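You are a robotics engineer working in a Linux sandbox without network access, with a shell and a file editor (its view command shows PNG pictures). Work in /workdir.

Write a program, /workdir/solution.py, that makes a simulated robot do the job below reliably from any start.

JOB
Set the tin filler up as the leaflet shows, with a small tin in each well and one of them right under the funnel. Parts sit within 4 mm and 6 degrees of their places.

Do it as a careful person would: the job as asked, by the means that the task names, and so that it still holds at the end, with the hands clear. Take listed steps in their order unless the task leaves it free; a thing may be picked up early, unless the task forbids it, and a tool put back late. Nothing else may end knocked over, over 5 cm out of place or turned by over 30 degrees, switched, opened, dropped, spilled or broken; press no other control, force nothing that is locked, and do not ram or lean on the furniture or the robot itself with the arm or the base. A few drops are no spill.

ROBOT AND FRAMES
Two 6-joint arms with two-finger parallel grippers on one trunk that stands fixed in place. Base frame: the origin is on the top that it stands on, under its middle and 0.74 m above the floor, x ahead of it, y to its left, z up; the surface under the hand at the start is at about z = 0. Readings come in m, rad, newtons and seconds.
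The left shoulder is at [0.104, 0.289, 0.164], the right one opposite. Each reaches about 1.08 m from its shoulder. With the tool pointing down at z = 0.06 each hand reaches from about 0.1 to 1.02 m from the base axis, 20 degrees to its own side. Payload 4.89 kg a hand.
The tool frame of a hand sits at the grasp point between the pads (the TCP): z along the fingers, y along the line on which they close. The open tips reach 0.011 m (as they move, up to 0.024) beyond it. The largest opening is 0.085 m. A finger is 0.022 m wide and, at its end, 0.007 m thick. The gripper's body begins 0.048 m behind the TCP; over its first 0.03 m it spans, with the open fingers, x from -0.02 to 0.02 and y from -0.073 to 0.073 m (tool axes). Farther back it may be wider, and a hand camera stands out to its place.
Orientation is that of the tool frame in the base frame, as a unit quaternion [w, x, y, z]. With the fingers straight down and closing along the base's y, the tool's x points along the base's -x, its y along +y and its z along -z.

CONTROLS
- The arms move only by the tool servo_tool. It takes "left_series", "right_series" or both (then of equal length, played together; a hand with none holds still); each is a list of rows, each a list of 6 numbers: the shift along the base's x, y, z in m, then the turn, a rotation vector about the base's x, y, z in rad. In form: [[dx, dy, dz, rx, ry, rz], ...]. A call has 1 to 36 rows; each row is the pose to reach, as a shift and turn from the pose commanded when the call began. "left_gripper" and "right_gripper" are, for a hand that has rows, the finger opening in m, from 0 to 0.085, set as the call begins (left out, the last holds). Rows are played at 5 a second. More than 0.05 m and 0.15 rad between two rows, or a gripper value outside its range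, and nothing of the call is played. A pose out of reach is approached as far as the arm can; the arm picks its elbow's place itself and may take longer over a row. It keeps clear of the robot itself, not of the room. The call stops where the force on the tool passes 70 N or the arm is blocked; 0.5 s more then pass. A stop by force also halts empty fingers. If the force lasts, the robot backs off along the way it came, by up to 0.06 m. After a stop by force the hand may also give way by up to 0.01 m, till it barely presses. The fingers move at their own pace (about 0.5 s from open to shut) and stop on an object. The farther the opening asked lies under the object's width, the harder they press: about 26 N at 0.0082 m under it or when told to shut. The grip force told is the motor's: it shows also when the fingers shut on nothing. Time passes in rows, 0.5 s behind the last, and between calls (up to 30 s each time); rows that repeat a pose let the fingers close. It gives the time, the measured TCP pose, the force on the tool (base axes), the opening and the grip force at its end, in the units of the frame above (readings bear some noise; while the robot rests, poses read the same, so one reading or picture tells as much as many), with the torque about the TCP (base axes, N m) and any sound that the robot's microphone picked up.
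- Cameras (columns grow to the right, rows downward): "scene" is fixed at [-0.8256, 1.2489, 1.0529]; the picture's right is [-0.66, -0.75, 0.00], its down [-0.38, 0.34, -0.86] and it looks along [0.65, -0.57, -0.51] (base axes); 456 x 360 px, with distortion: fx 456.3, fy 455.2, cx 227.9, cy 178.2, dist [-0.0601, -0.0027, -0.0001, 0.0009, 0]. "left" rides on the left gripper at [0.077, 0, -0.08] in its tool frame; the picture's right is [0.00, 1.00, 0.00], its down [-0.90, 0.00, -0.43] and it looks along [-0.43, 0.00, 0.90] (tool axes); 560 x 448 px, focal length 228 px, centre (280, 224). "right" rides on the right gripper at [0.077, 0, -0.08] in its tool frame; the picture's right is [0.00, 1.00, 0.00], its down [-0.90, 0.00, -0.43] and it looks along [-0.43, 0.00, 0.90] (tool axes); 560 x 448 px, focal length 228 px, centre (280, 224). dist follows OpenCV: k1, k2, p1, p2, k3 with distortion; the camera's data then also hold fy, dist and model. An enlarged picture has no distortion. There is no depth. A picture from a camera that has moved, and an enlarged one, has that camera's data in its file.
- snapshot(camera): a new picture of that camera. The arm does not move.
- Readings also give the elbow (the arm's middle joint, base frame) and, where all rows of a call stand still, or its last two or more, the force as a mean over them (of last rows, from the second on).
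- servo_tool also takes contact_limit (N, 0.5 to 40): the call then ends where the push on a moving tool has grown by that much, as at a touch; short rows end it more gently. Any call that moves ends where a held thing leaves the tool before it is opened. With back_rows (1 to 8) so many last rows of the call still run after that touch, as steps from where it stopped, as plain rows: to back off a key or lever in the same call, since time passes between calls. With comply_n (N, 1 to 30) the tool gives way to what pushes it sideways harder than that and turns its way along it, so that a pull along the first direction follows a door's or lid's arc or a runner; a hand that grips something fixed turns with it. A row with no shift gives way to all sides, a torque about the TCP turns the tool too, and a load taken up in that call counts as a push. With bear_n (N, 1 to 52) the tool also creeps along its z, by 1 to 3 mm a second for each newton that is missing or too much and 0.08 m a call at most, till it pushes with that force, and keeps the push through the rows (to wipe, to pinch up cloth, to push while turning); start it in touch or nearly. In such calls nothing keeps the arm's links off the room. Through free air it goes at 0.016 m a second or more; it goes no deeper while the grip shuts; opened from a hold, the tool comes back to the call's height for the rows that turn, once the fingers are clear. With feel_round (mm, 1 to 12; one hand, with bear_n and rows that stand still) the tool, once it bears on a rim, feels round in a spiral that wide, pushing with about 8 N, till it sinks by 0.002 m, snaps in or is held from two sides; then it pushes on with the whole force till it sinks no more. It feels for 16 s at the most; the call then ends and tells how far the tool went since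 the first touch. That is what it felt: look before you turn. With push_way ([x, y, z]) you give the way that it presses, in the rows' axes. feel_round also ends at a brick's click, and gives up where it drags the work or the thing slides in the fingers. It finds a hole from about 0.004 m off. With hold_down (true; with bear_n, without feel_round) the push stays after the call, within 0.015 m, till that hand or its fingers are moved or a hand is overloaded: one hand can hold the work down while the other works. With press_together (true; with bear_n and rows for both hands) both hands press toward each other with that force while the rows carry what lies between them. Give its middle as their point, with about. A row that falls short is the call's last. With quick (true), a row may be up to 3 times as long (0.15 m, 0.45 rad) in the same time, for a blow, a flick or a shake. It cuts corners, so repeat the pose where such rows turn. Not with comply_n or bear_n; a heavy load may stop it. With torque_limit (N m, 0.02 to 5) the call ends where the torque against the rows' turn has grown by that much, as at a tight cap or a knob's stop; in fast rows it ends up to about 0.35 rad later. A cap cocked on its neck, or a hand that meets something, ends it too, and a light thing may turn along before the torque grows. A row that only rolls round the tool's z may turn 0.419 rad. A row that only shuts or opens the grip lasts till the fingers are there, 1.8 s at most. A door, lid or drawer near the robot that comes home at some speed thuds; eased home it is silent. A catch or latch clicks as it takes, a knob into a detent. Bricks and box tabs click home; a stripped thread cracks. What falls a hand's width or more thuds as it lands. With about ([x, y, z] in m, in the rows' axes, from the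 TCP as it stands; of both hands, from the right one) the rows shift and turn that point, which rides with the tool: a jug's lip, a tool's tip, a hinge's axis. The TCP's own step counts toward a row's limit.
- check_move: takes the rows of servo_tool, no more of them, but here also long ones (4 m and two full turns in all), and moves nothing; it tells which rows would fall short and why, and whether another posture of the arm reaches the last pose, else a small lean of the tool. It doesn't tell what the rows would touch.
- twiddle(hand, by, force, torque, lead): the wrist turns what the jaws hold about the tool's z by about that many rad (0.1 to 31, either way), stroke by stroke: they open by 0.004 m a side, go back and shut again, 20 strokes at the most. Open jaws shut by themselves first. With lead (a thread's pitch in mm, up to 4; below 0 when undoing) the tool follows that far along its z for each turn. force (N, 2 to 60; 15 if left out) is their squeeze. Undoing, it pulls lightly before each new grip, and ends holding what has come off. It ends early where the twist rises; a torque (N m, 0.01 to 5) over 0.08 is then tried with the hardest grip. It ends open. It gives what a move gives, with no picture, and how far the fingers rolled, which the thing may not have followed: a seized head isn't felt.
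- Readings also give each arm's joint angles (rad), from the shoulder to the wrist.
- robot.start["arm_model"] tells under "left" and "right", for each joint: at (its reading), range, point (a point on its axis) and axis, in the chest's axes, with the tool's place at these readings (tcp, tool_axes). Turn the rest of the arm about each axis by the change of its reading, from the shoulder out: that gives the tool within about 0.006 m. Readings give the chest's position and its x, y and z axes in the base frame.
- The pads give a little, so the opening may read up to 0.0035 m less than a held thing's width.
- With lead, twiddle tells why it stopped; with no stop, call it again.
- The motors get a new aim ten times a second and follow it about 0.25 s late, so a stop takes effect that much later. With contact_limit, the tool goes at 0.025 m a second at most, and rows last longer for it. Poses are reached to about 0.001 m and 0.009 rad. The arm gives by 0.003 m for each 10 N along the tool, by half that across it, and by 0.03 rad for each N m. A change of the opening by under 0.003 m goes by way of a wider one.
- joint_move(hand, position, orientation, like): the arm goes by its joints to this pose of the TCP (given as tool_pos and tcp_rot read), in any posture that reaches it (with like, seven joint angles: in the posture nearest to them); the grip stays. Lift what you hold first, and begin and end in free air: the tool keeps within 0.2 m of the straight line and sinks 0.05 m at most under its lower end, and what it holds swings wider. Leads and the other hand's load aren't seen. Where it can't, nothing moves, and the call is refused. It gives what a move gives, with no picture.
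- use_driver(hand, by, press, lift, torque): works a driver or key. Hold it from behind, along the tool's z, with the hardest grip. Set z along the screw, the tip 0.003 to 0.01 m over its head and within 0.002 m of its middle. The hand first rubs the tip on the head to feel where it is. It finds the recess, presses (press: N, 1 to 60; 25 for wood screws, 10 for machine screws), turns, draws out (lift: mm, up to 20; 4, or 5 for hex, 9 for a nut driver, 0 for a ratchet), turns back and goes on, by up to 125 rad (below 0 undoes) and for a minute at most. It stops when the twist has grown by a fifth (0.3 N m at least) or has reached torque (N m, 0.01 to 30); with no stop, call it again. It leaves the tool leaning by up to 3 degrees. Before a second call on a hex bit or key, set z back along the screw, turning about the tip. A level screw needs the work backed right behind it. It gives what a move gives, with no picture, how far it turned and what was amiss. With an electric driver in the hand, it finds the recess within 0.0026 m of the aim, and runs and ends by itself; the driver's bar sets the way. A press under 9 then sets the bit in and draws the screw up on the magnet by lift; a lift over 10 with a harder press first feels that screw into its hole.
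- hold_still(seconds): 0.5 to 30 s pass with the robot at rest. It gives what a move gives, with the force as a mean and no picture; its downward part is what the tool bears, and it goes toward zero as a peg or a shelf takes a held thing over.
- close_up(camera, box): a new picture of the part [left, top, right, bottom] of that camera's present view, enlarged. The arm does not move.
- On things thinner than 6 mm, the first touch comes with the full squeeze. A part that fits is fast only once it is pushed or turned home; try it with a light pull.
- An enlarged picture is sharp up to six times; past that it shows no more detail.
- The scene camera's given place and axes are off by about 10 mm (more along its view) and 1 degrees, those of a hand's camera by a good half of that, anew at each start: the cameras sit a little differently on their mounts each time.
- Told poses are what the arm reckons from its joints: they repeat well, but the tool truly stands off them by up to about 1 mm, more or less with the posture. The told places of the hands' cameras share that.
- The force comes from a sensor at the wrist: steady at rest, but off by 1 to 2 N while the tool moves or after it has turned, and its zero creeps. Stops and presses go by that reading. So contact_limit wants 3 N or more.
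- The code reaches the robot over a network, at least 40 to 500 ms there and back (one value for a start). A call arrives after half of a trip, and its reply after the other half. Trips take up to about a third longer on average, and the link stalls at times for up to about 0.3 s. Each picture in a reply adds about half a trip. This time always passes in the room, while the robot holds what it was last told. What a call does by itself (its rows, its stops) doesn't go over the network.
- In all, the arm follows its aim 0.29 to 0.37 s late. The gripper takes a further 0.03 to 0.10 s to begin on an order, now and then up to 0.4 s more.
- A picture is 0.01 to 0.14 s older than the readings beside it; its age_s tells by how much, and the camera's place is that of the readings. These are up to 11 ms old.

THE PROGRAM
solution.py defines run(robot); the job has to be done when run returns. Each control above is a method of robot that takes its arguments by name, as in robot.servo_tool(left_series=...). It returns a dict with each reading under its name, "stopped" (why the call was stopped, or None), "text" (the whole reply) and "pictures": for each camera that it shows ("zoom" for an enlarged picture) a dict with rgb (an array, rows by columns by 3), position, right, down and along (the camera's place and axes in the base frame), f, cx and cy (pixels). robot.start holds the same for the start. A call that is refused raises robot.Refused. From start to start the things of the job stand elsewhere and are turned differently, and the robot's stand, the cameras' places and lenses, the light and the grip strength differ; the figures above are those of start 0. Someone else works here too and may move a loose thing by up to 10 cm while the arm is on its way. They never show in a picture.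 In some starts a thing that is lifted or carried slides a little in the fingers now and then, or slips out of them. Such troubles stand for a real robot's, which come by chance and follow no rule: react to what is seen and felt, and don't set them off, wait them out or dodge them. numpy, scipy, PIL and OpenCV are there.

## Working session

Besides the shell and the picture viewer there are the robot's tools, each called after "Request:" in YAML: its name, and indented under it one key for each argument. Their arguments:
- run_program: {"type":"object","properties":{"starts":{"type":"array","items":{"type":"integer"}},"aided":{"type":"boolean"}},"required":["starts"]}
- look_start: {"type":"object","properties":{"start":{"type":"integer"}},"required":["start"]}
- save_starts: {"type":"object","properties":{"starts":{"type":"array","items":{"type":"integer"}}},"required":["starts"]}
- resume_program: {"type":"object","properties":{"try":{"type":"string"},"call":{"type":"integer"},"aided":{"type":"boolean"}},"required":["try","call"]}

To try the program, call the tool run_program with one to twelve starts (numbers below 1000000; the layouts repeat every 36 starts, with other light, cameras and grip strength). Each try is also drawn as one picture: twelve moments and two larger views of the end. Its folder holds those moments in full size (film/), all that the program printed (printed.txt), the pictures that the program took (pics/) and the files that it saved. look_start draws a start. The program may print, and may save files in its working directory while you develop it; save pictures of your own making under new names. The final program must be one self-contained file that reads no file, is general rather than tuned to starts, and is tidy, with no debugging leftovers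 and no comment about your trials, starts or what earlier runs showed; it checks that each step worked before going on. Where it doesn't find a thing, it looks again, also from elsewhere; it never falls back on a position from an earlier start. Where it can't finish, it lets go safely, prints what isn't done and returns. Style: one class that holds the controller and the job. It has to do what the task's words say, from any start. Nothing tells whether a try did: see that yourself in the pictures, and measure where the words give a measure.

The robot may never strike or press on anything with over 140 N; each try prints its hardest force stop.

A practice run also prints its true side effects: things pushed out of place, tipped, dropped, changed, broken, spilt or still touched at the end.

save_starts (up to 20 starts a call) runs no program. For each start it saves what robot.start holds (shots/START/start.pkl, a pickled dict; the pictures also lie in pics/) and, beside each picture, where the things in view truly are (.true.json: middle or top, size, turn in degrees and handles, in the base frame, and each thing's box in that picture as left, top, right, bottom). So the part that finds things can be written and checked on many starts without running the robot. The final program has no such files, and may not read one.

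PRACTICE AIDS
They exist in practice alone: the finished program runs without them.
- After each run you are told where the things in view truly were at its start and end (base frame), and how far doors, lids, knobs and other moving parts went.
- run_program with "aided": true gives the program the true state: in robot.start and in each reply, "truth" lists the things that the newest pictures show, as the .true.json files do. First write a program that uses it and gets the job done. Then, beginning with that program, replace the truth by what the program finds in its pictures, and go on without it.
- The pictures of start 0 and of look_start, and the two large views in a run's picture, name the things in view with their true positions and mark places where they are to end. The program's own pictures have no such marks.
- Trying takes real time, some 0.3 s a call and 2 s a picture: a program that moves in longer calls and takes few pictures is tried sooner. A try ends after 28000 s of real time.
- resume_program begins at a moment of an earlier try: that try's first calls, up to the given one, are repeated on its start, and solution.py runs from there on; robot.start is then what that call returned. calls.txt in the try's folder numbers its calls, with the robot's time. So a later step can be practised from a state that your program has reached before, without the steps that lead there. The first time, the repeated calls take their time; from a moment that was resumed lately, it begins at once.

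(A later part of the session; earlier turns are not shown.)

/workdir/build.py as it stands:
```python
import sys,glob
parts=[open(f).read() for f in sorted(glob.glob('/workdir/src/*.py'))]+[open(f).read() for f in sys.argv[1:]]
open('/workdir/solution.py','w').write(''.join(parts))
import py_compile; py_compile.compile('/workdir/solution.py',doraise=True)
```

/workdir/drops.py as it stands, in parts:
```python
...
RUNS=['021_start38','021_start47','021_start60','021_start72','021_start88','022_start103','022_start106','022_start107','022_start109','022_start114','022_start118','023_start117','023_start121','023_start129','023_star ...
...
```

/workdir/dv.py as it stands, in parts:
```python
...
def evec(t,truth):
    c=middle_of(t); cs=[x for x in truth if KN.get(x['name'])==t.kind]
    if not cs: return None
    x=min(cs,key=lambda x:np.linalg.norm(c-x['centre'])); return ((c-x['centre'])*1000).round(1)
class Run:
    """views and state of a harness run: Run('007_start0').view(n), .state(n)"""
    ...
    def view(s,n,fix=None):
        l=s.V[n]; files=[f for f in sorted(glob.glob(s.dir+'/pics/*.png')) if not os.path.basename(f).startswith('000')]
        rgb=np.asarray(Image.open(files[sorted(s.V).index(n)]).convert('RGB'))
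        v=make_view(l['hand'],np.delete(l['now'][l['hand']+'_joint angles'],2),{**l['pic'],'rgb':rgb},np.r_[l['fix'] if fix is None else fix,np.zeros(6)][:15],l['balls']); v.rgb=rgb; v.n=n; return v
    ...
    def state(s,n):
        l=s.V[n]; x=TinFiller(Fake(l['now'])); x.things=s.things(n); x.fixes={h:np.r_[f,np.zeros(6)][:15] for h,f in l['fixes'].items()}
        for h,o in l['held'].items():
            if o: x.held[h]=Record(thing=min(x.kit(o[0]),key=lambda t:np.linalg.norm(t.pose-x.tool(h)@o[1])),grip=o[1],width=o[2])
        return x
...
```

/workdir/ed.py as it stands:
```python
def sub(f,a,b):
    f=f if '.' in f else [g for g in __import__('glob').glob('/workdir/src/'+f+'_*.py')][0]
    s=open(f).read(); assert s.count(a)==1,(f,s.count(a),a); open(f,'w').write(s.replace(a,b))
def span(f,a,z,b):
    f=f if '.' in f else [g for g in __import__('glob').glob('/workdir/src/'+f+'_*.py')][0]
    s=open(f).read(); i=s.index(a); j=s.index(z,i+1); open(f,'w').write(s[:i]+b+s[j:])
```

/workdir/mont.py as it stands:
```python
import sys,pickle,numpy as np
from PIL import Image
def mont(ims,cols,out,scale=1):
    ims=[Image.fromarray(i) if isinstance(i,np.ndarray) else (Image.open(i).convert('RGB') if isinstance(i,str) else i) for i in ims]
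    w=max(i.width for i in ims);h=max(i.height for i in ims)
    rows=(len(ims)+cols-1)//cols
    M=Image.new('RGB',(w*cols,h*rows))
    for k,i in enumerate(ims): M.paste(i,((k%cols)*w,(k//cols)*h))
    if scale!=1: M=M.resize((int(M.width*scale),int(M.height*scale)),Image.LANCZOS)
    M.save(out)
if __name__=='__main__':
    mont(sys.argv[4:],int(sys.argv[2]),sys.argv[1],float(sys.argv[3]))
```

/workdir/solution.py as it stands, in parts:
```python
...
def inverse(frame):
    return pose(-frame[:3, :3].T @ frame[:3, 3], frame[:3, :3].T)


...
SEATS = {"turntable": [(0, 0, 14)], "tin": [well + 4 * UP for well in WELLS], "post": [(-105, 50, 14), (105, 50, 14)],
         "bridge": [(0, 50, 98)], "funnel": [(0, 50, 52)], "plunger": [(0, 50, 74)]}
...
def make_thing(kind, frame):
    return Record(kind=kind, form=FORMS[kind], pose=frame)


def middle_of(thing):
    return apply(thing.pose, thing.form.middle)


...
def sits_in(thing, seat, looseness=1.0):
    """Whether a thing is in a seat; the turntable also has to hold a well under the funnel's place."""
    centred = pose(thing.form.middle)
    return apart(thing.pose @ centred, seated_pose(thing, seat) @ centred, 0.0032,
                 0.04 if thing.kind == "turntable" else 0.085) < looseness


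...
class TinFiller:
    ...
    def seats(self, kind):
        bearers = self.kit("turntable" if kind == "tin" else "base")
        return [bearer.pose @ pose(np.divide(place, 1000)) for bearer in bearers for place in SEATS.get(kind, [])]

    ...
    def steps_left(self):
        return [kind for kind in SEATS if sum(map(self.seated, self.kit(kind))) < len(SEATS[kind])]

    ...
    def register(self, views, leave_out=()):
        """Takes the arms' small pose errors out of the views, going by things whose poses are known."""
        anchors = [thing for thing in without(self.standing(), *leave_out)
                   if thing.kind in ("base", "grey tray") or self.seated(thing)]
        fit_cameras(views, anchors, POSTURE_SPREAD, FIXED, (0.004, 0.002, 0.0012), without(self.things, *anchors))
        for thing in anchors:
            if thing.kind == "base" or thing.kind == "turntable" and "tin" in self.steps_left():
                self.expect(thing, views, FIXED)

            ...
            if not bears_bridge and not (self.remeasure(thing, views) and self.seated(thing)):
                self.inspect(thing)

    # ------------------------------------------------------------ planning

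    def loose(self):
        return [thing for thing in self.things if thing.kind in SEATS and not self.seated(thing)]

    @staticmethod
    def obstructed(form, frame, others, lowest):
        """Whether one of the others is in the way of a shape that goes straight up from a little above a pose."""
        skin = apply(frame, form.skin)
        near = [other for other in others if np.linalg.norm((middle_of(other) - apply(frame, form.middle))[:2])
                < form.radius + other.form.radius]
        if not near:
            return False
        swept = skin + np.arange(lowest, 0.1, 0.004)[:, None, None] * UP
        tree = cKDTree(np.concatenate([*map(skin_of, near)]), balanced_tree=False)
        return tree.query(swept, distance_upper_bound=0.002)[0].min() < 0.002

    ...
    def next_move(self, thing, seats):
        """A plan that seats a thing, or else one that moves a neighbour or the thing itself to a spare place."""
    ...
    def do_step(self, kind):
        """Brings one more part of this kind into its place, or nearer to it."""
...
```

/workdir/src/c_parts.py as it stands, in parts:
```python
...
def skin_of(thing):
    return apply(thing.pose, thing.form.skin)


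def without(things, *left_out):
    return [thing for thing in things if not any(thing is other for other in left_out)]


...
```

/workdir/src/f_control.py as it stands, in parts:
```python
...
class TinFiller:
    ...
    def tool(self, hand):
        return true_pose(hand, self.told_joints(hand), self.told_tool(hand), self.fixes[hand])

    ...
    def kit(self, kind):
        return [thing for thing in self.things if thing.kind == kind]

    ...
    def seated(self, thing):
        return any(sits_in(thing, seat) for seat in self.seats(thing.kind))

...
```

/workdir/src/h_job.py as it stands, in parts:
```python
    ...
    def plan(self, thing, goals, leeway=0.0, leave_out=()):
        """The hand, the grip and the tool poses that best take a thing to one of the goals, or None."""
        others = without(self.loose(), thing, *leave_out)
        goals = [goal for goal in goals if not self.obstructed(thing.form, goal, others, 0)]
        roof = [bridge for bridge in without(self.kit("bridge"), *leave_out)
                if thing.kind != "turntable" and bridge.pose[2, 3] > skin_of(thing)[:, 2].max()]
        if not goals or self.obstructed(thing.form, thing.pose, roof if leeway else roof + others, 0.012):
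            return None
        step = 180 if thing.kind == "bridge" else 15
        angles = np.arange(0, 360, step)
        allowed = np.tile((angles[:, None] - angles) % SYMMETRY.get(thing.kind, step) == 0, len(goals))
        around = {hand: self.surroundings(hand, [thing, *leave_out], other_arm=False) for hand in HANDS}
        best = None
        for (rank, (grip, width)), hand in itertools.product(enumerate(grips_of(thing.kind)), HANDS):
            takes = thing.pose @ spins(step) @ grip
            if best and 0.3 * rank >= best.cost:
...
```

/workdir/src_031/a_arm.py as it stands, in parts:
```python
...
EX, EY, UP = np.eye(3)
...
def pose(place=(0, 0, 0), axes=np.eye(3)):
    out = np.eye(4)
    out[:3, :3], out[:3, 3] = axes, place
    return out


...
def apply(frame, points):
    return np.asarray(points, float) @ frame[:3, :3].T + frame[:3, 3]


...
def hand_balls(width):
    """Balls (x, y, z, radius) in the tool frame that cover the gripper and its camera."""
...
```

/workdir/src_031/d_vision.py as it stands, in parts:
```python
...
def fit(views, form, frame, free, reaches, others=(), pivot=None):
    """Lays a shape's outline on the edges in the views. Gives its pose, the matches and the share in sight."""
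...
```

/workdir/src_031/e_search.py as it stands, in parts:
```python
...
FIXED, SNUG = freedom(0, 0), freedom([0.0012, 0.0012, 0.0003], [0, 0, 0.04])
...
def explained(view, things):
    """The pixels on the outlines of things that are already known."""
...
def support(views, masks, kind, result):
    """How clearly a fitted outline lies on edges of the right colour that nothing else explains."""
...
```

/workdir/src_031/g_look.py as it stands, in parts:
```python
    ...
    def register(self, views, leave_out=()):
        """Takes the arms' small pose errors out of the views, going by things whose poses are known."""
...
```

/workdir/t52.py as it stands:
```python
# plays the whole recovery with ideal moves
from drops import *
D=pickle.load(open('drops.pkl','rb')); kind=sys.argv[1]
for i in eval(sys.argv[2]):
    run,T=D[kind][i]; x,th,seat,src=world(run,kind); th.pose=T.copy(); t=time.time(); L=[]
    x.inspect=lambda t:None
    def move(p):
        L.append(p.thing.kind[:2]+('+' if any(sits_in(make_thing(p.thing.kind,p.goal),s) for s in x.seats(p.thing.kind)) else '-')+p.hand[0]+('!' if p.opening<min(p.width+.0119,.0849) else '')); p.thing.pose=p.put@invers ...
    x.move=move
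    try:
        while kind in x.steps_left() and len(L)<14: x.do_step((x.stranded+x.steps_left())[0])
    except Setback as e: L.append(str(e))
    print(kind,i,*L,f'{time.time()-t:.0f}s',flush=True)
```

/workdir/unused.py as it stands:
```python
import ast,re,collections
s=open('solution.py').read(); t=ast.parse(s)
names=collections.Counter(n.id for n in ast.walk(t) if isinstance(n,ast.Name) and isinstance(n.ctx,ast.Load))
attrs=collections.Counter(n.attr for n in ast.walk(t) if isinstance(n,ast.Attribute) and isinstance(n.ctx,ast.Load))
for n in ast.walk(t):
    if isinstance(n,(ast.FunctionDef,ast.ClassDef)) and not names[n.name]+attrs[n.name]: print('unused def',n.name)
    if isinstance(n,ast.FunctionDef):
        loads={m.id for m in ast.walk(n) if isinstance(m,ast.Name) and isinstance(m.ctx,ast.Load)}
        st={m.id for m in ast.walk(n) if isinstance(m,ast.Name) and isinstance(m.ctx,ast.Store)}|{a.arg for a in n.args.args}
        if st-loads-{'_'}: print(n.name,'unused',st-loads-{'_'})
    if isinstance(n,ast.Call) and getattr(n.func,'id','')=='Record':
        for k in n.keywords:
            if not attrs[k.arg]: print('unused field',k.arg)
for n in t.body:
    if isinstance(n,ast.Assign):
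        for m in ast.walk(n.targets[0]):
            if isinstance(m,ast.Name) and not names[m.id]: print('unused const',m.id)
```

View /workdir/v/a.png

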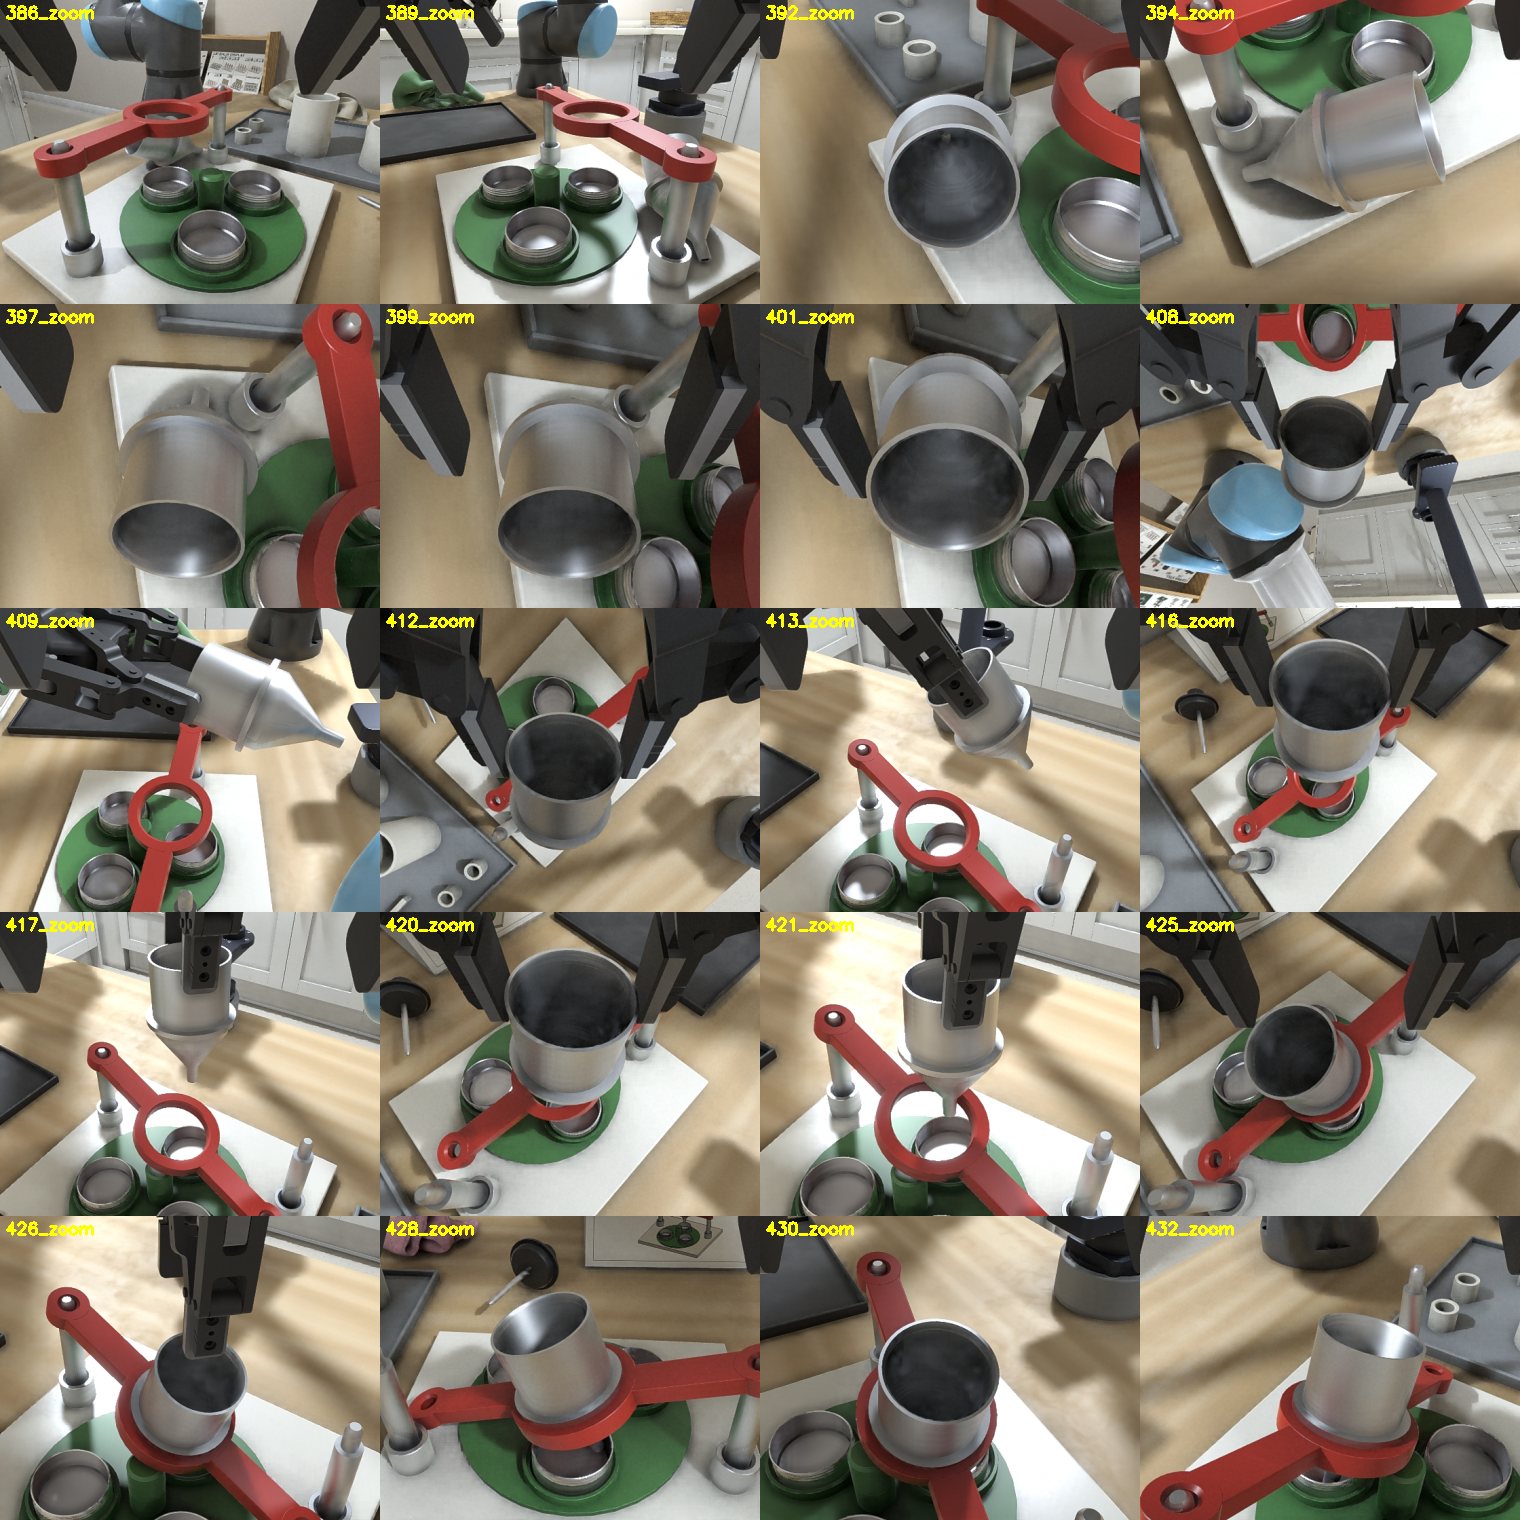

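```bash
cd /workdir && cat > t54.py <<'EOF'
from dv import *
R=Run('034_start25')
for n in (323,361):
    n=max(k for k in R.V if k<=n); x=R.state(n); f=x.kit('funnel')[0]; tr=cKDTree(skin_of(x.kit('bridge')[0])); hb=hand_balls(0.056); T=x.tool('right')
    for z in np.arange(0,0.11,0.01): print(n,round(z,2),round(tr.query(skin_of(f)+z*UP)[0].min()*1000,1),round((tr.query(apply(T,hb[:,:3])+z*UP)[0]-hb[:,3]).min()*1000,1),end=' | ')
    print(); print('bridge',evec(x.kit('bridge')[0],sum((R.V[k]['truth'] for k in R.V if n-15<k<=n),[])), x.kit('bridge')[0].pose[2,3], skin_of(f)[:,2].max())
EOF
cat > t55.py <<'EOF'
from dv import *
import re
for r in sys.argv[1:]:
    R=Run(r); L=[]
    for m in sorted(set(re.findall(r'fit funnel \[([0-9]+, [0-9]+)\]',open(R.dir+'/trace.txt').read()))):
        ns=eval('['+m+']')
        if ns[1]-ns[0]>1: continue
        x=R.state(ns[0]); b=x.kit('bridge')
        if not b or not x.seated(b[0]): continue
        b=b[0]; V=[R.view(n) for n in ns]
        try: x.register(V)
        except Setback as e: L.append(str(e))
        oth=without(x.things,b); res=fit(V,b.form,b.pose,FIXED,(),oth); s=support(V,[explained(v,oth) for v in V],'bridge',res)
        L.append(f'{ns[0]}:{s/(res.share/(res.share+0.4)+1e-9):.2f}/{res.share:.1f}')
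    print(r,*L,flush=True)
EOF
export OMP_NUM_THREADS=1 OPENBLAS_NUM_THREADS=1; (python3 t54.py; timeout 100 python3 t55.py 034_start25 034_start16 $(ls -d runs/02[01]*/ | xargs -n1 basename)) > o51a.txt 2>&1 & timeout 110 python3 t55.py $(ls -d runs/02[23]*/ runs/019*/ runs/017*/ | xargs -n1 basename) > o51b.txt 2>&1; wait; cat o51a.txt o51b.txt
```

```text
322 0.0 30.1 29.1 | 322 0.01 24.2 29.1 | 322 0.02 19.6 30.2 | 322 0.03 16.7 34.0 | 322 0.04 16.2 39.8 | 322 0.05 16.2 46.8 | 322 0.06 18.1 54.8 | 322 0.07 21.2 63.2 | 322 0.08 23.7 72.1 | 322 0.09 27.7 81.2 | 322 0.1 33.1 90.5 | 
bridge [ 0.4  0.4 -0. ] 0.09799999999999998 0.09021008673764012
361 0.0 24.9 6.6 | 361 0.01 18.4 10.6 | 361 0.02 13.5 7.5 | 361 0.03 11.0 5.0 | 361 0.04 10.6 3.1 | 361 0.05 10.5 3.3 | 361 0.06 11.6 9.8 | 361 0.07 13.5 18.6 | 361 0.08 12.8 27.9 | 361 0.09 12.8 37.1 | 361 0.1 15.1 46.7 | 
bridge [ 0.4  0.4 -0. ] 0.09799999999999998 0.08892547243364064
034_start25 367:0.00/0.9 371:-0.00/1.2 375:0.01/1.5 378:0.01/1.2 383:0.01/1.0
034_start16
020_start38 310:0.41/1.4 313:0.47/1.0 318:0.42/0.9
020_start69 283:0.40/1.6 286:0.43/1.3 291:0.48/0.9
020_start83 309:0.37/1.6 312:0.41/1.2 317:0.42/0.9
020_start88
021_start38 305:0.34/1.4 308:0.37/1.0 313:0.37/0.9
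021_start47 311:0.39/1.4 314:0.46/1.1 319:0.46/0.8
021_start60 457:0.27/1.9 460:0.29/1.4 465:0.34/1.0 531:0.42/1.0
021_start72 309:0.28/1.5 312:0.28/1.3 319:0.29/0.8
021_start88 314:0.39/1.4 317:0.45/1.0 322:0.46/0.8
017_start64 428:0.44/1.4 431:0.50/1.1 436:0.45/0.8
017_start65 264:0.30/1.7 267:0.30/1.2 272:0.28/0.8
017_start66 386:0.37/1.4 389:0.43/1.0 394:0.44/0.9
017_start67 272:0.36/1.4 275:0.38/0.9 280:0.37/0.7
017_start68 373:0.36/1.4 376:0.38/1.0 381:0.41/0.9
017_start69
019_start39 326:0.41/1.4 329:0.43/1.0 334:0.43/0.8
019_start42 294:0.47/1.4 297:0.51/1.1 302:0.48/0.8
019_start43 429:0.41/1.5 432:0.46/1.0 437:0.41/0.7
019_start69 289:0.36/1.5 292:0.33/1.1 297:0.39/0.9
019_start70 266:0.38/1.4 269:0.41/1.1 274:0.44/0.8
019_start71 290:0.42/1.4 293:0.43/1.1 298:0.44/1.0
022_start103 283:0.41/1.4 286:0.51/1.0 291:0.52/0.8
022_start106 309:0.32/1.5 312:0.37/1.0 317:0.37/0.8
022_start107 346:0.38/1.7 349:0.41/1.4 354:0.41/1.0
022_start108 346:0.32/1.4 349:0.32/0.9 356:0.37/0.8
022_start109 310:0.41/1.5 313:0.48/1.1 318:0.49/0.9
022_start114 354:0.39/1.4 357:0.44/1.0 362:0.46/0.9
022_start118 369:0.35/1.5 373:0.43/1.5 376:0.42/1.1 381:0.47/0.9
Traceback (most recent call last):
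  File "/workdir/t55.py", line 4, in <module>
    R=Run(r); L=[]
  File "/workdir/dv.py", line 27, in __init__
    def __init__(s,name): s.dir='/workdir/runs/'+name; s.D=pickle.load(open(s.dir+'/log.pkl','rb')); s.V=s.D['views']
                                                                       ~~~~^^^^^^^^^^^^^^^^^^^^^^^
FileNotFoundError: [Errno 2] No such file or directory: '/workdir/runs/022_start121/log.pkl'
```

```bash
cd /workdir && python3 - <<'EOF'
from ed import *
span('h','''    def obstructed(''','''    @staticmethod
    def column''','''    def obstructed(form, frame, others, lowest, gap=0.002):
        """Whether one of the others is in the way of a shape that goes straight up from a little above a pose."""
        skin = apply(frame, form.skin)
        near = [other for other in others if np.linalg.norm((middle_of(other) - apply(frame, form.middle))[:2])
                < form.radius + other.form.radius + gap]
        if not near:
            return False
        swept = skin + np.arange(lowest, 0.1, 0.004)[:, None, None] * UP
        tree = cKDTree(np.concatenate([*map(skin_of, near)]), balanced_tree=False)
        return tree.query(swept, distance_upper_bound=gap)[0].min() < gap

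''')
sub('h','''        if not goals or self.obstructed(thing.form, thing.pose, roof if leeway else roof + others, 0.012):
''','''        if (not goals or self.obstructed(thing.form, thing.pose, roof, 0.012, 0.015)
                or not leeway and self.obstructed(thing.form, thing.pose, others, 0.012)):
''')
sub('g','''        for thing in anchors:
            if thing.kind == "base" or thing.kind == "turntable" and "tin" in self.steps_left():
''','''        loads = {"turntable": "tin", "bridge": "funnel"}
        for thing in anchors:
            if thing.kind == "base" or loads.get(thing.kind) in self.steps_left():
''')
EOF
cat > t56.py <<'EOF'
# whole jobs with ideal moves, from the first complete state
from drops import *
for run in RUNS[:-1][int(sys.argv[1])::2][:5]:
    R=Run(run); first=[n for n in sorted(R.V) if sum(k in SEATS for k,p in R.V[n]['things'])==9][0]; x=R.state(first); L=[]; t=time.time()
    x.inspect=lambda t:None
    def move(p):
        if p.thing.kind=='turntable': x.clearing=[p.thing.pose[:3,3]+[a,b,0] for a,b in ((-0.04,0),(0.02,0.04),(0.02,-0.04))]
        L.append(p.thing.kind[:2]+('+' if any(sits_in(make_thing(p.thing.kind,p.goal),s) for s in x.seats(p.thing.kind)) else '-')+p.hand[0]); p.thing.pose=p.put@inverse(p.take)@p.thing.pose
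    x.move=move
    try:
        while x.steps_left() and len(L)<16: x.do_step((x.stranded+x.steps_left())[0])
    except Setback as e: L.append(str(e))
    print(run,*L,f'{time.time()-t:.0f}s',flush=True)
if sys.argv[1]=='0':
    R=Run('034_start25'); x=R.state(354); p=x.next_move(x.kit('funnel')[0],x.seats('funnel')); print('tight lift ->',p.thing.kind,p.goal[:3,3])
EOF
export OMP_NUM_THREADS=1 OPENBLAS_NUM_THREADS=1; (timeout 130 python3 t56.py 0; timeout 70 python3 t52.py funnel "[63,1,5,7,8,10,11,12,13,14,15,17,18]") > o51a.txt 2>&1 & (timeout 130 python3 t56.py 1; timeout 70 python3 t52.py plunger "[0,1,3,4,5,6,7,8,9,10,11,12]") > o51b.txt 2>&1; wait; cat o51a.txt o51b.txt; python3 build.py; python3 unused.py; awk 'length>120' solution.py; diff solution_031.py solution.py
```

```text
021_start38 tu+r ti+l ti+l ti-r ti+r po+r po+r br+r fu+l pl-r pl+r 30s
021_start60 tu+r ti+l ti-r ti+r ti-r ti+r po+r po+r br+r fu+r pl+l 39s
021_start88 tu+r ti+l ti+l ti+l fu-r po+r po+r br+l fu+l pl-r pl+r 32s
funnel 63 br-l fu-l br+l fu+r 10s
funnel 1 fu+l 0s
funnel 5 br-l fu-l br+l fu+l 6s
funnel 7 fu+r 1s
funnel 8 fu+r 1s
funnel 10 br-l fu-l br+l fu+l 6s
funnel 11 fu+l 2s
funnel 12 br-l fu-l br+l fu+l 7s
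funnel 13 fu+l 2s
funnel 14 fu+l 1s
funnel 15 br-l fu-l! br+l fu+l 11s
funnel 17 fu+l 1s
funnel 18 fu+l 1s
021_start47 tu+r ti+l ti+l ti+l fu-l po+l po+l br+l fu+l pl-r pl+r 27s
021_start72 tu+r ti+l ti+l ti+l po+l po+l br+l pl-r fu+r pl+l 38s
022_start103 tu+r ti+l ti+l ti+l po+r po+r br+l fu+l pl+r 27s
022_start107 tu+r ti+l ti+l ti-r ti-l ti+r po+r po+r br+l fu+l pl+r 27s
plunger 0 fu-l br-l pl-r br+l fu+l pl+l 19s
plunger 1 pl+l 1s
plunger 3 pl+l 1s
plunger 4 fu-l br-l pl-l br+l fu+l pl+l 13s
plunger 5 pl-r pl+r 5s
plunger 6 pl+r 1s
plunger 7 pl+r 1s
plunger 8 pl+l 1s
plunger 9 fu-l br-l pl-l br+l fu+l pl+l 18s
plunger 10 pl-r pl+r 9s
unused def run
unused def __init__
347a348,349
> # Where the bridge can lie lengthwise on each tray.
> BRIDGE_RESTS = {"grey tray": (-70, 0, 17), "black tray": (0, 0, 5)}
892a895
>         self.stranded = []  # the kind of part for whose sake others have been taken off again
1365a1369
>         loads = {"turntable": "tin", "bridge": "funnel"}
1367c1371
<             if thing.kind == "base" or thing.kind == "turntable" and "tin" in self.steps_left():
---
>             if thing.kind == "base" or loads.get(thing.kind) in self.steps_left():
1398c1402
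<     def obstructed(form, frame, others, lowest):
---
>     def obstructed(form, frame, others, lowest, gap=0.002):
1402c1406
<                 < form.radius + other.form.radius]
---
>                 < form.radius + other.form.radius + gap]
1407c1411
<         return tree.query(swept, distance_upper_bound=0.002)[0].min() < 0.002
---
>         return tree.query(swept, distance_upper_bound=gap)[0].min() < gap
1438c1442,1445
<         if not goals or not leeway and self.obstructed(thing.form, thing.pose, others, 0.012):
---
>         roof = [bridge for bridge in without(self.kit("bridge"), *leave_out)
>                 if thing.kind != "turntable" and bridge.pose[2, 3] > skin_of(thing)[:, 2].max()]
>         if (not goals or self.obstructed(thing.form, thing.pose, roof, 0.012, 0.015)
>                 or not leeway and self.obstructed(thing.form, thing.pose, others, 0.012)):
1473c1480
<         """Where a thing can wait for a new grip: a list of upright poses, and a list of lying ones."""
---
>         """Where a thing can wait for a new grip: lists of poses, the handiest list first."""
1475a1483,1486
>         if thing.kind == "bridge":
>             rests = [tray.pose @ pose(np.divide(place, 1000), turn(UP * np.pi / 2))
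>                      for kind, place in BRIDGE_RESTS.items() for tray in self.kit(kind)]
>             return [[rest] for rest in rests if apart(rest, thing.pose, 0.1, np.inf) > 1]
1486a1498,1511
>     def aside(self, things, leeways=LEEWAYS):
>         """A plan that takes one of these things to a spare place, or None."""
>         plans = (self.plan(thing, spares, leeway)
>                  for thing in things for leeway in leeways for spares in self.spare_places(thing))
>         return next(filter(None, plans), None)
> 
>     def take_down(self, thing, goal_lists, near):
>         """A plan that takes the topmost part off the filler again, if what stands there bars the way to a thing."""
>         built = [other for other in self.things if self.seated(other) and other.kind not in ("turntable", "tin")]
>         built.sort(key=lambda other: (-list(SEATS).index(other.kind), apart(other.pose, thing.pose, 1, np.inf)))
>         if built and any(self.plan(thing, goals, LEEWAYS[-1], near + built) for goals in goal_lists):
>             return self.aside(built[:1])
>         return None
> 
1488,1492c1513,1517
<         """A plan that seats a thing, or else one that moves a neighbour or the thing itself to a spare place."""
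<         for other, leeway in itertools.product(self.hemmed_in() if thing.kind == "post" else [], LEEWAYS):
<             aside = self.plan(other, self.holders(other.kind), leeway)
<             if aside:
<                 return aside
---
>         """A plan that seats a thing, or else one that moves the thing itself or what is in its way to a spare place."""
>         for other, leeway in itertools.product(self.hemmed_in() if thing.kind in ("post", "bridge") else [], LEEWAYS):
>             plan = self.plan(other, self.holders(other.kind), leeway)
>             if plan:
>                 return plan
1497c1522,1523
<         for leeway, goals, group in itertools.product(LEEWAYS, [seats, *self.spare_places(thing)], groups):
---
>         goal_lists = [seats, *self.spare_places(thing)]
>         for leeway, goals, group in itertools.product(LEEWAYS, goal_lists, groups):
1499c1525,1527
<             if plan and not group:
---
>             if plan and group:
>                 plan = self.aside(group, [leeway])
>             if plan:
1501,1506c1529
<             for other in group if plan else []:
<                 for spares in self.spare_places(other):
<                     aside = self.plan(other, spares, leeway)
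<                     if aside:
<                         return aside
<         return self.lose(thing, "offers no grip that takes it to its place")
---
>         return self.take_down(thing, goal_lists, near) or self.lose(thing, "offers no grip that takes it to its place")
1659,1660c1682,1684
<         if not self.seated(thing):
<             seats = [seat for seat in self.seats(kind) if not any(sits_in(other, seat) for other in self.kit(kind))]
---
>         seats = [seat for seat in self.seats(kind)
>                  if kind in self.steps_left()[:1] and not any(sits_in(other, seat) for other in self.kit(kind))]
>         if not self.seated(thing) and (seats or self.spare_places(thing)):
1664a1689,1690
>             if self.seated(plan.thing):
>                 self.stranded = [kind]
1668a1695,1697
>             if plan.thing is not thing:
>                 return
>         self.stranded = []
1695c1724
<             left = self.steps_left()
---
>             left = self.stranded + self.steps_left()
```

```bash
cd /workdir && python3 build.py && cp solution.py solution_035.py && grep -c -E "pickle|open\(|truth" solution.py
```

```text
0
```

Request:
run_program:
  starts: [288,291,304,310,313,321]

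```text
start 288: the program ran to its end; ended at 744 s after 355 calls; force stops 0; side effects: none; picture: runs/035_start288/film.png
truly, at the start (base frame, m): filler base middle [0.308, 0.088, 0.018], turned 9.0 degrees; turntable middle [0.415, -0.195, 0.028], turned -65.0 degrees; small tin middle [0.273, -0.123, 0.015], turned -90.0 degrees; small tin middle [0.16, -0.166, 0.01], turned 175.0 degrees; small tin middle [0.249, -0.282, 0.015], turned -148.0 degrees; filler post middle [0.258, 0.397, 0.056], turned -91.0 degrees; filler post middle [0.256, 0.337, 0.056], turned -91.0 degrees; funnel bridge middle [0.37, 0.479, 0.023], turned -2.0 degrees; dropping funnel middle [0.341, 0.265, 0.033], turned 110.0 degrees; plunger middle [0.277, 0.271, 0.04], turned -150.0 degrees; pink sock middle [0.615, 0.309, 0.016], its own corners (two of the hem, then the upper outer ends) [[0.684, 0.298, 0.01], [0.577, 0.289, 0.049], [0.658, 0.307, 0.002], [0.659, 0.252, 0.009]], the middle of its top edge [0.611, 0.353, 0.001], 40% lying open; filler leaflet middle [0.64, -0.105, 0.133], turned -90.0 degrees; grey parts tray middle [0.368, 0.409, 0.045], turned -91.0 degrees; black parts tray middle [0.365, -0.195, 0.006], turned -90.0 degrees; pink sock middle [0.547, 0.602, 0.011], its own corners (two of the hem, then the upper outer ends) [[0.469, 0.564, 0.003], [0.572, 0.598, 0.019], [0.566, 0.584, 0.002], [0.55, 0.604, 0.001]], the middle of its top edge [0.549, 0.682, 0.005], 45% lying open; cream muslin middle [0.33, 0.604, 0.017], its own corners [[0.439, 0.57, 0.001], [0.339, 0.589, 0.001], [0.251, 0.687, 0.002], [0.358, 0.556, 0.051]], 24% lying open
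truly, at the end (base frame, m): filler base middle [0.308, 0.088, 0.018], turned 9.0 degrees; turntable middle [0.311, 0.07, 0.037], turned 10.0 degrees; small tin middle [0.358, 0.052, 0.028], turned -66.0 degrees; small tin middle [0.273, 0.039, 0.028], turned -161.0 degrees; small tin middle [0.303, 0.119, 0.028], turned -108.0 degrees; filler post middle [0.407, 0.136, 0.065], turned -140.0 degrees; filler post middle [0.2, 0.102, 0.065], turned -140.0 degrees; funnel bridge middle [0.303, 0.119, 0.104], turned 9.0 degrees; dropping funnel middle [0.303, 0.12, 0.105], turned 54.0 degrees; plunger middle [0.303, 0.119, 0.132], turned -71.0 degrees
The tin filler is set up.

start 291: the program ran to its end; ended at 873 s after 419 calls; force stops 0; side effects: none; picture: runs/035_start291/film.png
truly, at the start (base frame, m): filler base middle [0.319, -0.013, 0.018], turned -94.0 degrees; turntable middle [0.415, -0.295, 0.028], turned -65.0 degrees; small tin middle [0.128, -0.21, 0.01], turned 46.0 degrees; small tin middle [0.16, -0.338, 0.01], turned 109.0 degrees; filler post middle [0.276, 0.279, 0.056], turned -88.0 degrees; filler post middle [0.279, 0.219, 0.056], turned -88.0 degrees; funnel bridge middle [0.383, 0.368, 0.023], turned 2.0 degrees; dropping funnel middle [0.427, 0.198, 0.058], turned -107.0 degrees; pink sock middle [0.615, 0.209, 0.016], its own corners (two of the hem, then the upper outer ends) [[0.684, 0.198, 0.01], [0.577, 0.189, 0.049], [0.658, 0.207, 0.002], [0.659, 0.152, 0.009]], the middle of its top edge [0.611, 0.253, 0.001], 40% lying open; filler leaflet middle [0.645, -0.229, 0.133], turned -90.0 degrees; grey parts tray middle [0.386, 0.298, 0.045], turned -88.0 degrees; black parts tray middle [0.365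, -0.295, 0.006], turned -90.0 degrees; green face cloth middle [0.33, -0.525, 0.031], its own corners [[0.356, -0.48, 0.003], [0.256, -0.492, 0.003], [0.268, -0.575, 0.003], [0.434, -0.518, 0.005]], 18% lying open
truly, at the end (base frame, m): filler base middle [0.319, -0.013, 0.018], turned -94.0 degrees; turntable middle [0.301, -0.012, 0.037], turned 26.0 degrees; small tin middle [0.274, -0.053, 0.028], turned 71.0 degrees; small tin middle [0.28, 0.033, 0.028], turned -180.0 degrees; small tin middle [0.352, -0.015, 0.028], turned -34.0 degrees; filler post middle [0.344, -0.119, 0.065], turned -115.0 degrees; filler post middle [0.357, 0.09, 0.065], turned -104.0 degrees; funnel bridge middle [0.351, -0.015, 0.104], turned -93.0 degrees; dropping funnel middle [0.352, -0.015, 0.105], turned -137.0 degrees; plunger middle [0.351, -0.015, 0.132], turned 101.0 degrees
Setback: a tin has been moved
The tin filler is set up.

start 304: the program ran to its end; ended at 1180 s after 544 calls; force stops 0; side effects: none; picture: runs/035_start304/film.png
truly, at the start (base frame, m): filler base middle [0.407, 0.008, 0.018], turned -92.0 degrees; turntable middle [0.424, -0.275, 0.028], turned -164.0 degrees; small tin middle [0.212, -0.123, 0.01], turned 69.0 degrees; small tin middle [0.12, -0.236, 0.01], turned -75.0 degrees; small tin middle [0.266, -0.277, 0.015], turned 134.0 degrees; filler post middle [0.267, 0.287, 0.056], turned -90.0 degrees; filler post middle [0.268, 0.227, 0.056], turned -90.0 degrees; funnel bridge middle [0.377, 0.373, 0.023], turned 0.0 degrees; dropping funnel middle [0.391, 0.171, 0.034], turned -35.0 degrees; plunger middle [0.164, 0.278, 0.029], turned -120.0 degrees; filler leaflet middle [0.64, -0.205, 0.133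], turned -90.0 degrees; pink sock middle [0.615, 0.208, 0.016], its own corners (two of the hem, then the upper outer ends) [[0.684, 0.198, 0.01], [0.577, 0.188, 0.049], [0.658, 0.207, 0.002], [0.659, 0.152, 0.009]], the middle of its top edge [0.611, 0.252, 0.001], 40% lying open; grey parts tray middle [0.377, 0.303, 0.045], turned -90.0 degrees; black parts tray middle [0.365, -0.295, 0.006], turned -90.0 degrees; pink sock middle [0.547, 0.501, 0.011], its own corners (two of the hem, then the upper outer ends) [[0.469, 0.463, 0.003], [0.573, 0.498, 0.019], [0.566, 0.484, 0.002], [0.55, 0.503, 0.001]], the middle of its top edge [0.549, 0.582, 0.005], 45% lying open
truly, at the end (base frame, m): filler base middle [0.407, 0.008, 0.018], turned -92.0 degrees; turntable middle [0.389, 0.009, 0.037], turned -92.0 degrees; small tin middle [0.362, -0.033, 0.028], turned 81.0 degrees; small tin middle [0.365, 0.053, 0.028], turned -32.0 degrees; small tin middle [0.439, 0.007, 0.028], turned 162.0 degrees; filler post middle [0.436, -0.098, 0.065], turned -125.0 degrees; filler post middle [0.443, 0.112, 0.065], turned -117.0 degrees; funnel bridge middle [0.439, 0.007, 0.104], turned -92.0 degrees; dropping funnel middle [0.439, 0.007, 0.105], turned -173.0 degrees; plunger middle [0.439, 0.007, 0.132], turned 147.0 degrees
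Setback: a funnel slipped out of the fingers
Setback: a funnel slipped out of the fingers
Setback: a plunger slipped out of the fingers
The tin filler is set up.

start 310: the program crashed; ended at 497 s after 212 calls; force stops 0; side effects: none; picture: runs/035_start310/film.png
truly, at the start (base frame, m): filler base middle [0.391, -0.03, 0.018], turned -179.0 degrees; turntable middle [0.429, -0.336, 0.028], turned 86.0 degrees; small tin middle [0.146, -0.202, 0.01], turned -65.0 degrees; small tin middle [0.171, -0.3, 0.01], turned -158.0 degrees; filler post middle [0.277, 0.284, 0.056], turned -92.0 degrees; filler post middle [0.275, 0.224, 0.056], turned -92.0 degrees; funnel bridge middle [0.39, 0.365, 0.023], turned -2.0 degrees; dropping funnel middle [0.484, 0.153, 0.053], turned -58.0 degrees; plunger middle [0.371, 0.246, 0.065], turned -92.0 degrees; filler leaflet middle [0.64, -0.205, 0.133], turned -90.0 degrees; pink sock middle [0.615, 0.209, 0.016], its own corners (two of the hem, then the upper outer ends) [[0.684, 0.198, 0.01], [0.577, 0.189, 0.049], [0.658, 0.207, 0.002], [0.659, 0.152, 0.009]], the middle of its top edge [0.611, 0.253, 0.001], 40% lying open; grey parts tray middle [0.387, 0.295, 0.045], turned -92.0 degrees; black parts tray middle [0.374, -0.311, 0.006], turned -88.0 degrees; green face cloth middle [0.33, -0.525, 0.031], its own corners [[0.356, -0.48, 0.003], [0.256, -0.492, 0.003], [0.268, -0.575, 0.003], [0.434, -0.518, 0.005]], 18% lying open
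truly, at the end (base frame, m): filler base middle [0.391, -0.03, 0.018], turned -179.0 degrees; turntable middle [0.39, -0.012, 0.037], turned -179.0 degrees; small tin middle [0.347, 0.013, 0.028], turned -34.0 degrees; small tin middle [0.391, -0.061, 0.028], turned -112.0 degrees; small tin middle [0.264, -0.396, 0.015], turned -62.0 degrees; filler post middle [0.277, 0.284, 0.056], turned -92.0 degrees; filler post middle [0.275, 0.224, 0.056], turned -92.0 degrees; funnel bridge middle [0.39, 0.365, 0.023], turned -2.0 degrees; dropping funnel middle [0.484, 0.153, 0.053], turned -58.0 degrees; plunger middle [0.371, 0.246, 0.065], turned -92.0 degrees; black parts tray middle [0.374, -0.311, 0.006], turned -88.0 degrees; green face cloth middle [0.33, -0.525, 0.031], its own corners [[0.356, -0.48, 0.003], [0.256, -0.492, 0.003], [0.268, -0.575, 0.003], [0.434, -0.518, 0.005]], 18% lying open; grey parts tray middle [0.387, 0.295, 0.045], turned -92.0 degrees; filler leaflet middle [0.64, -0.205, 0.133], turned -90.0 degrees
Setback: a turntable has been moved
Traceback (most recent call last):
  File "solution.py", line 1755, in run
    TinFiller(robot).work()
    ~~~~~~~~~~~~~~~~~~~~~^^
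  File "solution.py", line 1738, in work
    self.do_step(left[0])
    ~~~~~~~~~~~~^^^^^^^^^
  File "solution.py", line 1692, in do_step
    self.move(plan)
    ~~~~~~~~~^^^^^^
  File "solution.py", line 1660, in move
    self.grasp(plan)
    ~~~~~~~~~~^^^^^^
  File "solution.py", line 1540, in grasp
    shift = (self.expect(thing, [view], freedom([0.004, 0.004, 0], 0)) - thing.pose)[:3, 3]
             ~~~~~~~~~~~^^^^^^^^^^^^^^^^^^^^^^^^^^^^^^^^^^^^^^^^^^^^^^
  File "solution.py", line 1378, in expect
    backing = support(views, [explained(view, others) for view in views], thing.kind, result)
                              ~~~~~~~~~^^^^^^^^^^^^^^
  File "solution.py", line 689, in explained
    cv2.fillConvexPoly(mask, cv2.convexHull(pixels[depth > 0.02].astype(np.int32)), 1)
    ~~~~~~~~~~~~~~~~~~^^^^^^^^^^^^^^^^^^^^^^^^^^^^^^^^^^^^^^^^^^^^^^^^^^^^^^^^^^^^^^^^
cv2.error: OpenCV(4.12.0) /io/opencv/modules/imgproc/src/drawing.cpp:2404: error: (-215:Assertion failed) points.checkVector(2, CV_32S) >= 0 in function 'fillConvexPoly'

start 313: the program ran to its end; ended at 762 s after 319 calls; force stops 0; side effects: none; picture: runs/035_start313/film.png
truly, at the start (base frame, m): filler base middle [0.289, 0.117, 0.018], turned 87.0 degrees; turntable middle [0.415, -0.237, 0.028], turned -84.0 degrees; small tin middle [0.071, -0.111, 0.01], turned 118.0 degrees; filler post middle [0.263, 0.383, 0.056], turned -92.0 degrees; filler post middle [0.261, 0.323, 0.056], turned -92.0 degrees; funnel bridge middle [0.376, 0.464, 0.023], turned -2.0 degrees; dropping funnel middle [0.51, 0.28, 0.058], turned -10.0 degrees; plunger middle [0.478, 0.172, 0.029], turned 65.0 degrees; filler leaflet middle [0.64, -0.105, 0.133], turned -90.0 degrees; pink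 sock middle [0.615, 0.308, 0.016], its own corners (two of the hem, then the upper outer ends) [[0.684, 0.298, 0.01], [0.577, 0.288, 0.049], [0.658, 0.307, 0.002], [0.659, 0.252, 0.009]], the middle of its top edge [0.611, 0.352, 0.001], 40% lying open; grey parts tray middle [0.373, 0.394, 0.045], turned -92.0 degrees; black parts tray middle [0.366, -0.223, 0.006], turned -94.0 degrees; pink sock middle [0.547, 0.601, 0.011], its own corners (two of the hem, then the upper outer ends) [[0.469, 0.563, 0.003], [0.573, 0.598, 0.019], [0.566, 0.584, 0.002], [0.55, 0.603, 0.001]], the middle of its top edge [0.549, 0.682, 0.005], 45% lying open; cream muslin middle [0.33, 0.604, 0.017], its own corners [[0.439, 0.57, 0.001], [0.339, 0.588, 0.001], [0.252, 0.687, 0.002], [0.359, 0.556, 0.051]], 24% lying open
truly, at the end (base frame, m): filler base middle [0.289, 0.117, 0.018], turned 87.0 degrees; turntable middle [0.307, 0.116, 0.037], turned -33.0 degrees; small tin middle [0.33, 0.072, 0.028], turned 100.0 degrees; small tin middle [0.334, 0.158, 0.028], turned -51.0 degrees; small tin middle [0.258, 0.118, 0.028], turned -67.0 degrees; filler post middle [0.252, 0.014, 0.065], turned -156.0 degrees; filler post middle [0.263, 0.223, 0.065], turned -110.0 degrees; funnel bridge middle [0.257, 0.119, 0.104], turned -93.0 degrees; dropping funnel middle [0.258, 0.119, 0.105], turned -50.0 degrees; plunger middle [0.257, 0.118, 0.132], turned 117.0 degrees
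The tin filler is set up.

start 321: the program ran to its end; ended at 1021 s after 463 calls; force stops 0; side effects: none; picture: runs/035_start321/film.png
truly, at the start (base frame, m): filler base middle [0.357, 0.081, 0.018], turned -87.0 degrees; turntable middle [0.399, -0.215, 0.028], turned -60.0 degrees; small tin middle [0.185, -0.038, 0.01], turned -172.0 degrees; small tin middle [0.258, -0.227, 0.015], turned -85.0 degrees; small tin middle [0.264, -0.299, 0.015], turned -85.0 degrees; filler post middle [0.263, 0.374, 0.056], turned -93.0 degrees; filler post middle [0.259, 0.314, 0.056], turned -93.0 degrees; funnel bridge middle [0.187, 0.405, 0.012], turned -86.0 degrees; dropping funnel middle [0.46, 0.328, 0.06], turned -93.0 degrees; plunger middle [0.334, 0.481, 0.034], turned 44.0 degrees; filler leaflet middle [0.631, -0.137, 0.133], turned -91.0 degrees; black parts tray middle [0.349, -0.219, 0.006], turned -85.0 degrees; grey parts tray middle [0.373, 0.383, 0.045], turned -93.0 degrees; pink sock middle [0.615, 0.308, 0.016], its own corners (two of the hem, then the upper outer ends) [[0.684, 0.298, 0.01], [0.577, 0.288, 0.049], [0.658, 0.307, 0.002], [0.659, 0.252, 0.009]], the middle of its top edge [0.611, 0.352, 0.001], 40% lying open; pink sock middle [0.547, 0.601, 0.011], its own corners (two of the hem, then the upper outer ends) [[0.469, 0.563, 0.003], [0.573, 0.598, 0.019], [0.566, 0.584, 0.002], [0.55, 0.603, 0.001]], the middle of its top edge [0.549, 0.682, 0.005], 45% lying open; cream muslin middle [0.33, 0.604, 0.017], its own corners [[0.439, 0.57, 0.001], [0.339, 0.588, 0.001], [0.252, 0.687, 0.002], [0.359, 0.556, 0.051]], 24% lying open
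truly, at the end (base frame, m): filler base middle [0.357, 0.081, 0.018], turned -87.0 degrees; turntable middle [0.339, 0.08, 0.037], turned 33.0 degrees; small tin middle [0.316, 0.035, 0.028], turned -154.0 degrees; small tin middle [0.389, 0.082, 0.028], turned -57.0 degrees; small tin middle [0.312, 0.122, 0.028], turned -52.0 degrees; filler post middle [0.384, 0.187, 0.065], turned -128.0 degrees; filler post middle [0.394, -0.023, 0.065], turned -140.0 degrees; funnel bridge middle [0.39, 0.082, 0.104], turned -87.0 degrees; dropping funnel middle [0.389, 0.082, 0.105], turned -132.0 degrees; plunger middle [0.389, 0.082, 0.132], turned -54.0 degrees
Setback: a tin has been moved
Setback: the fingers met something beside a post
Setback: a post is not where it was
The tin filler is set up.
```

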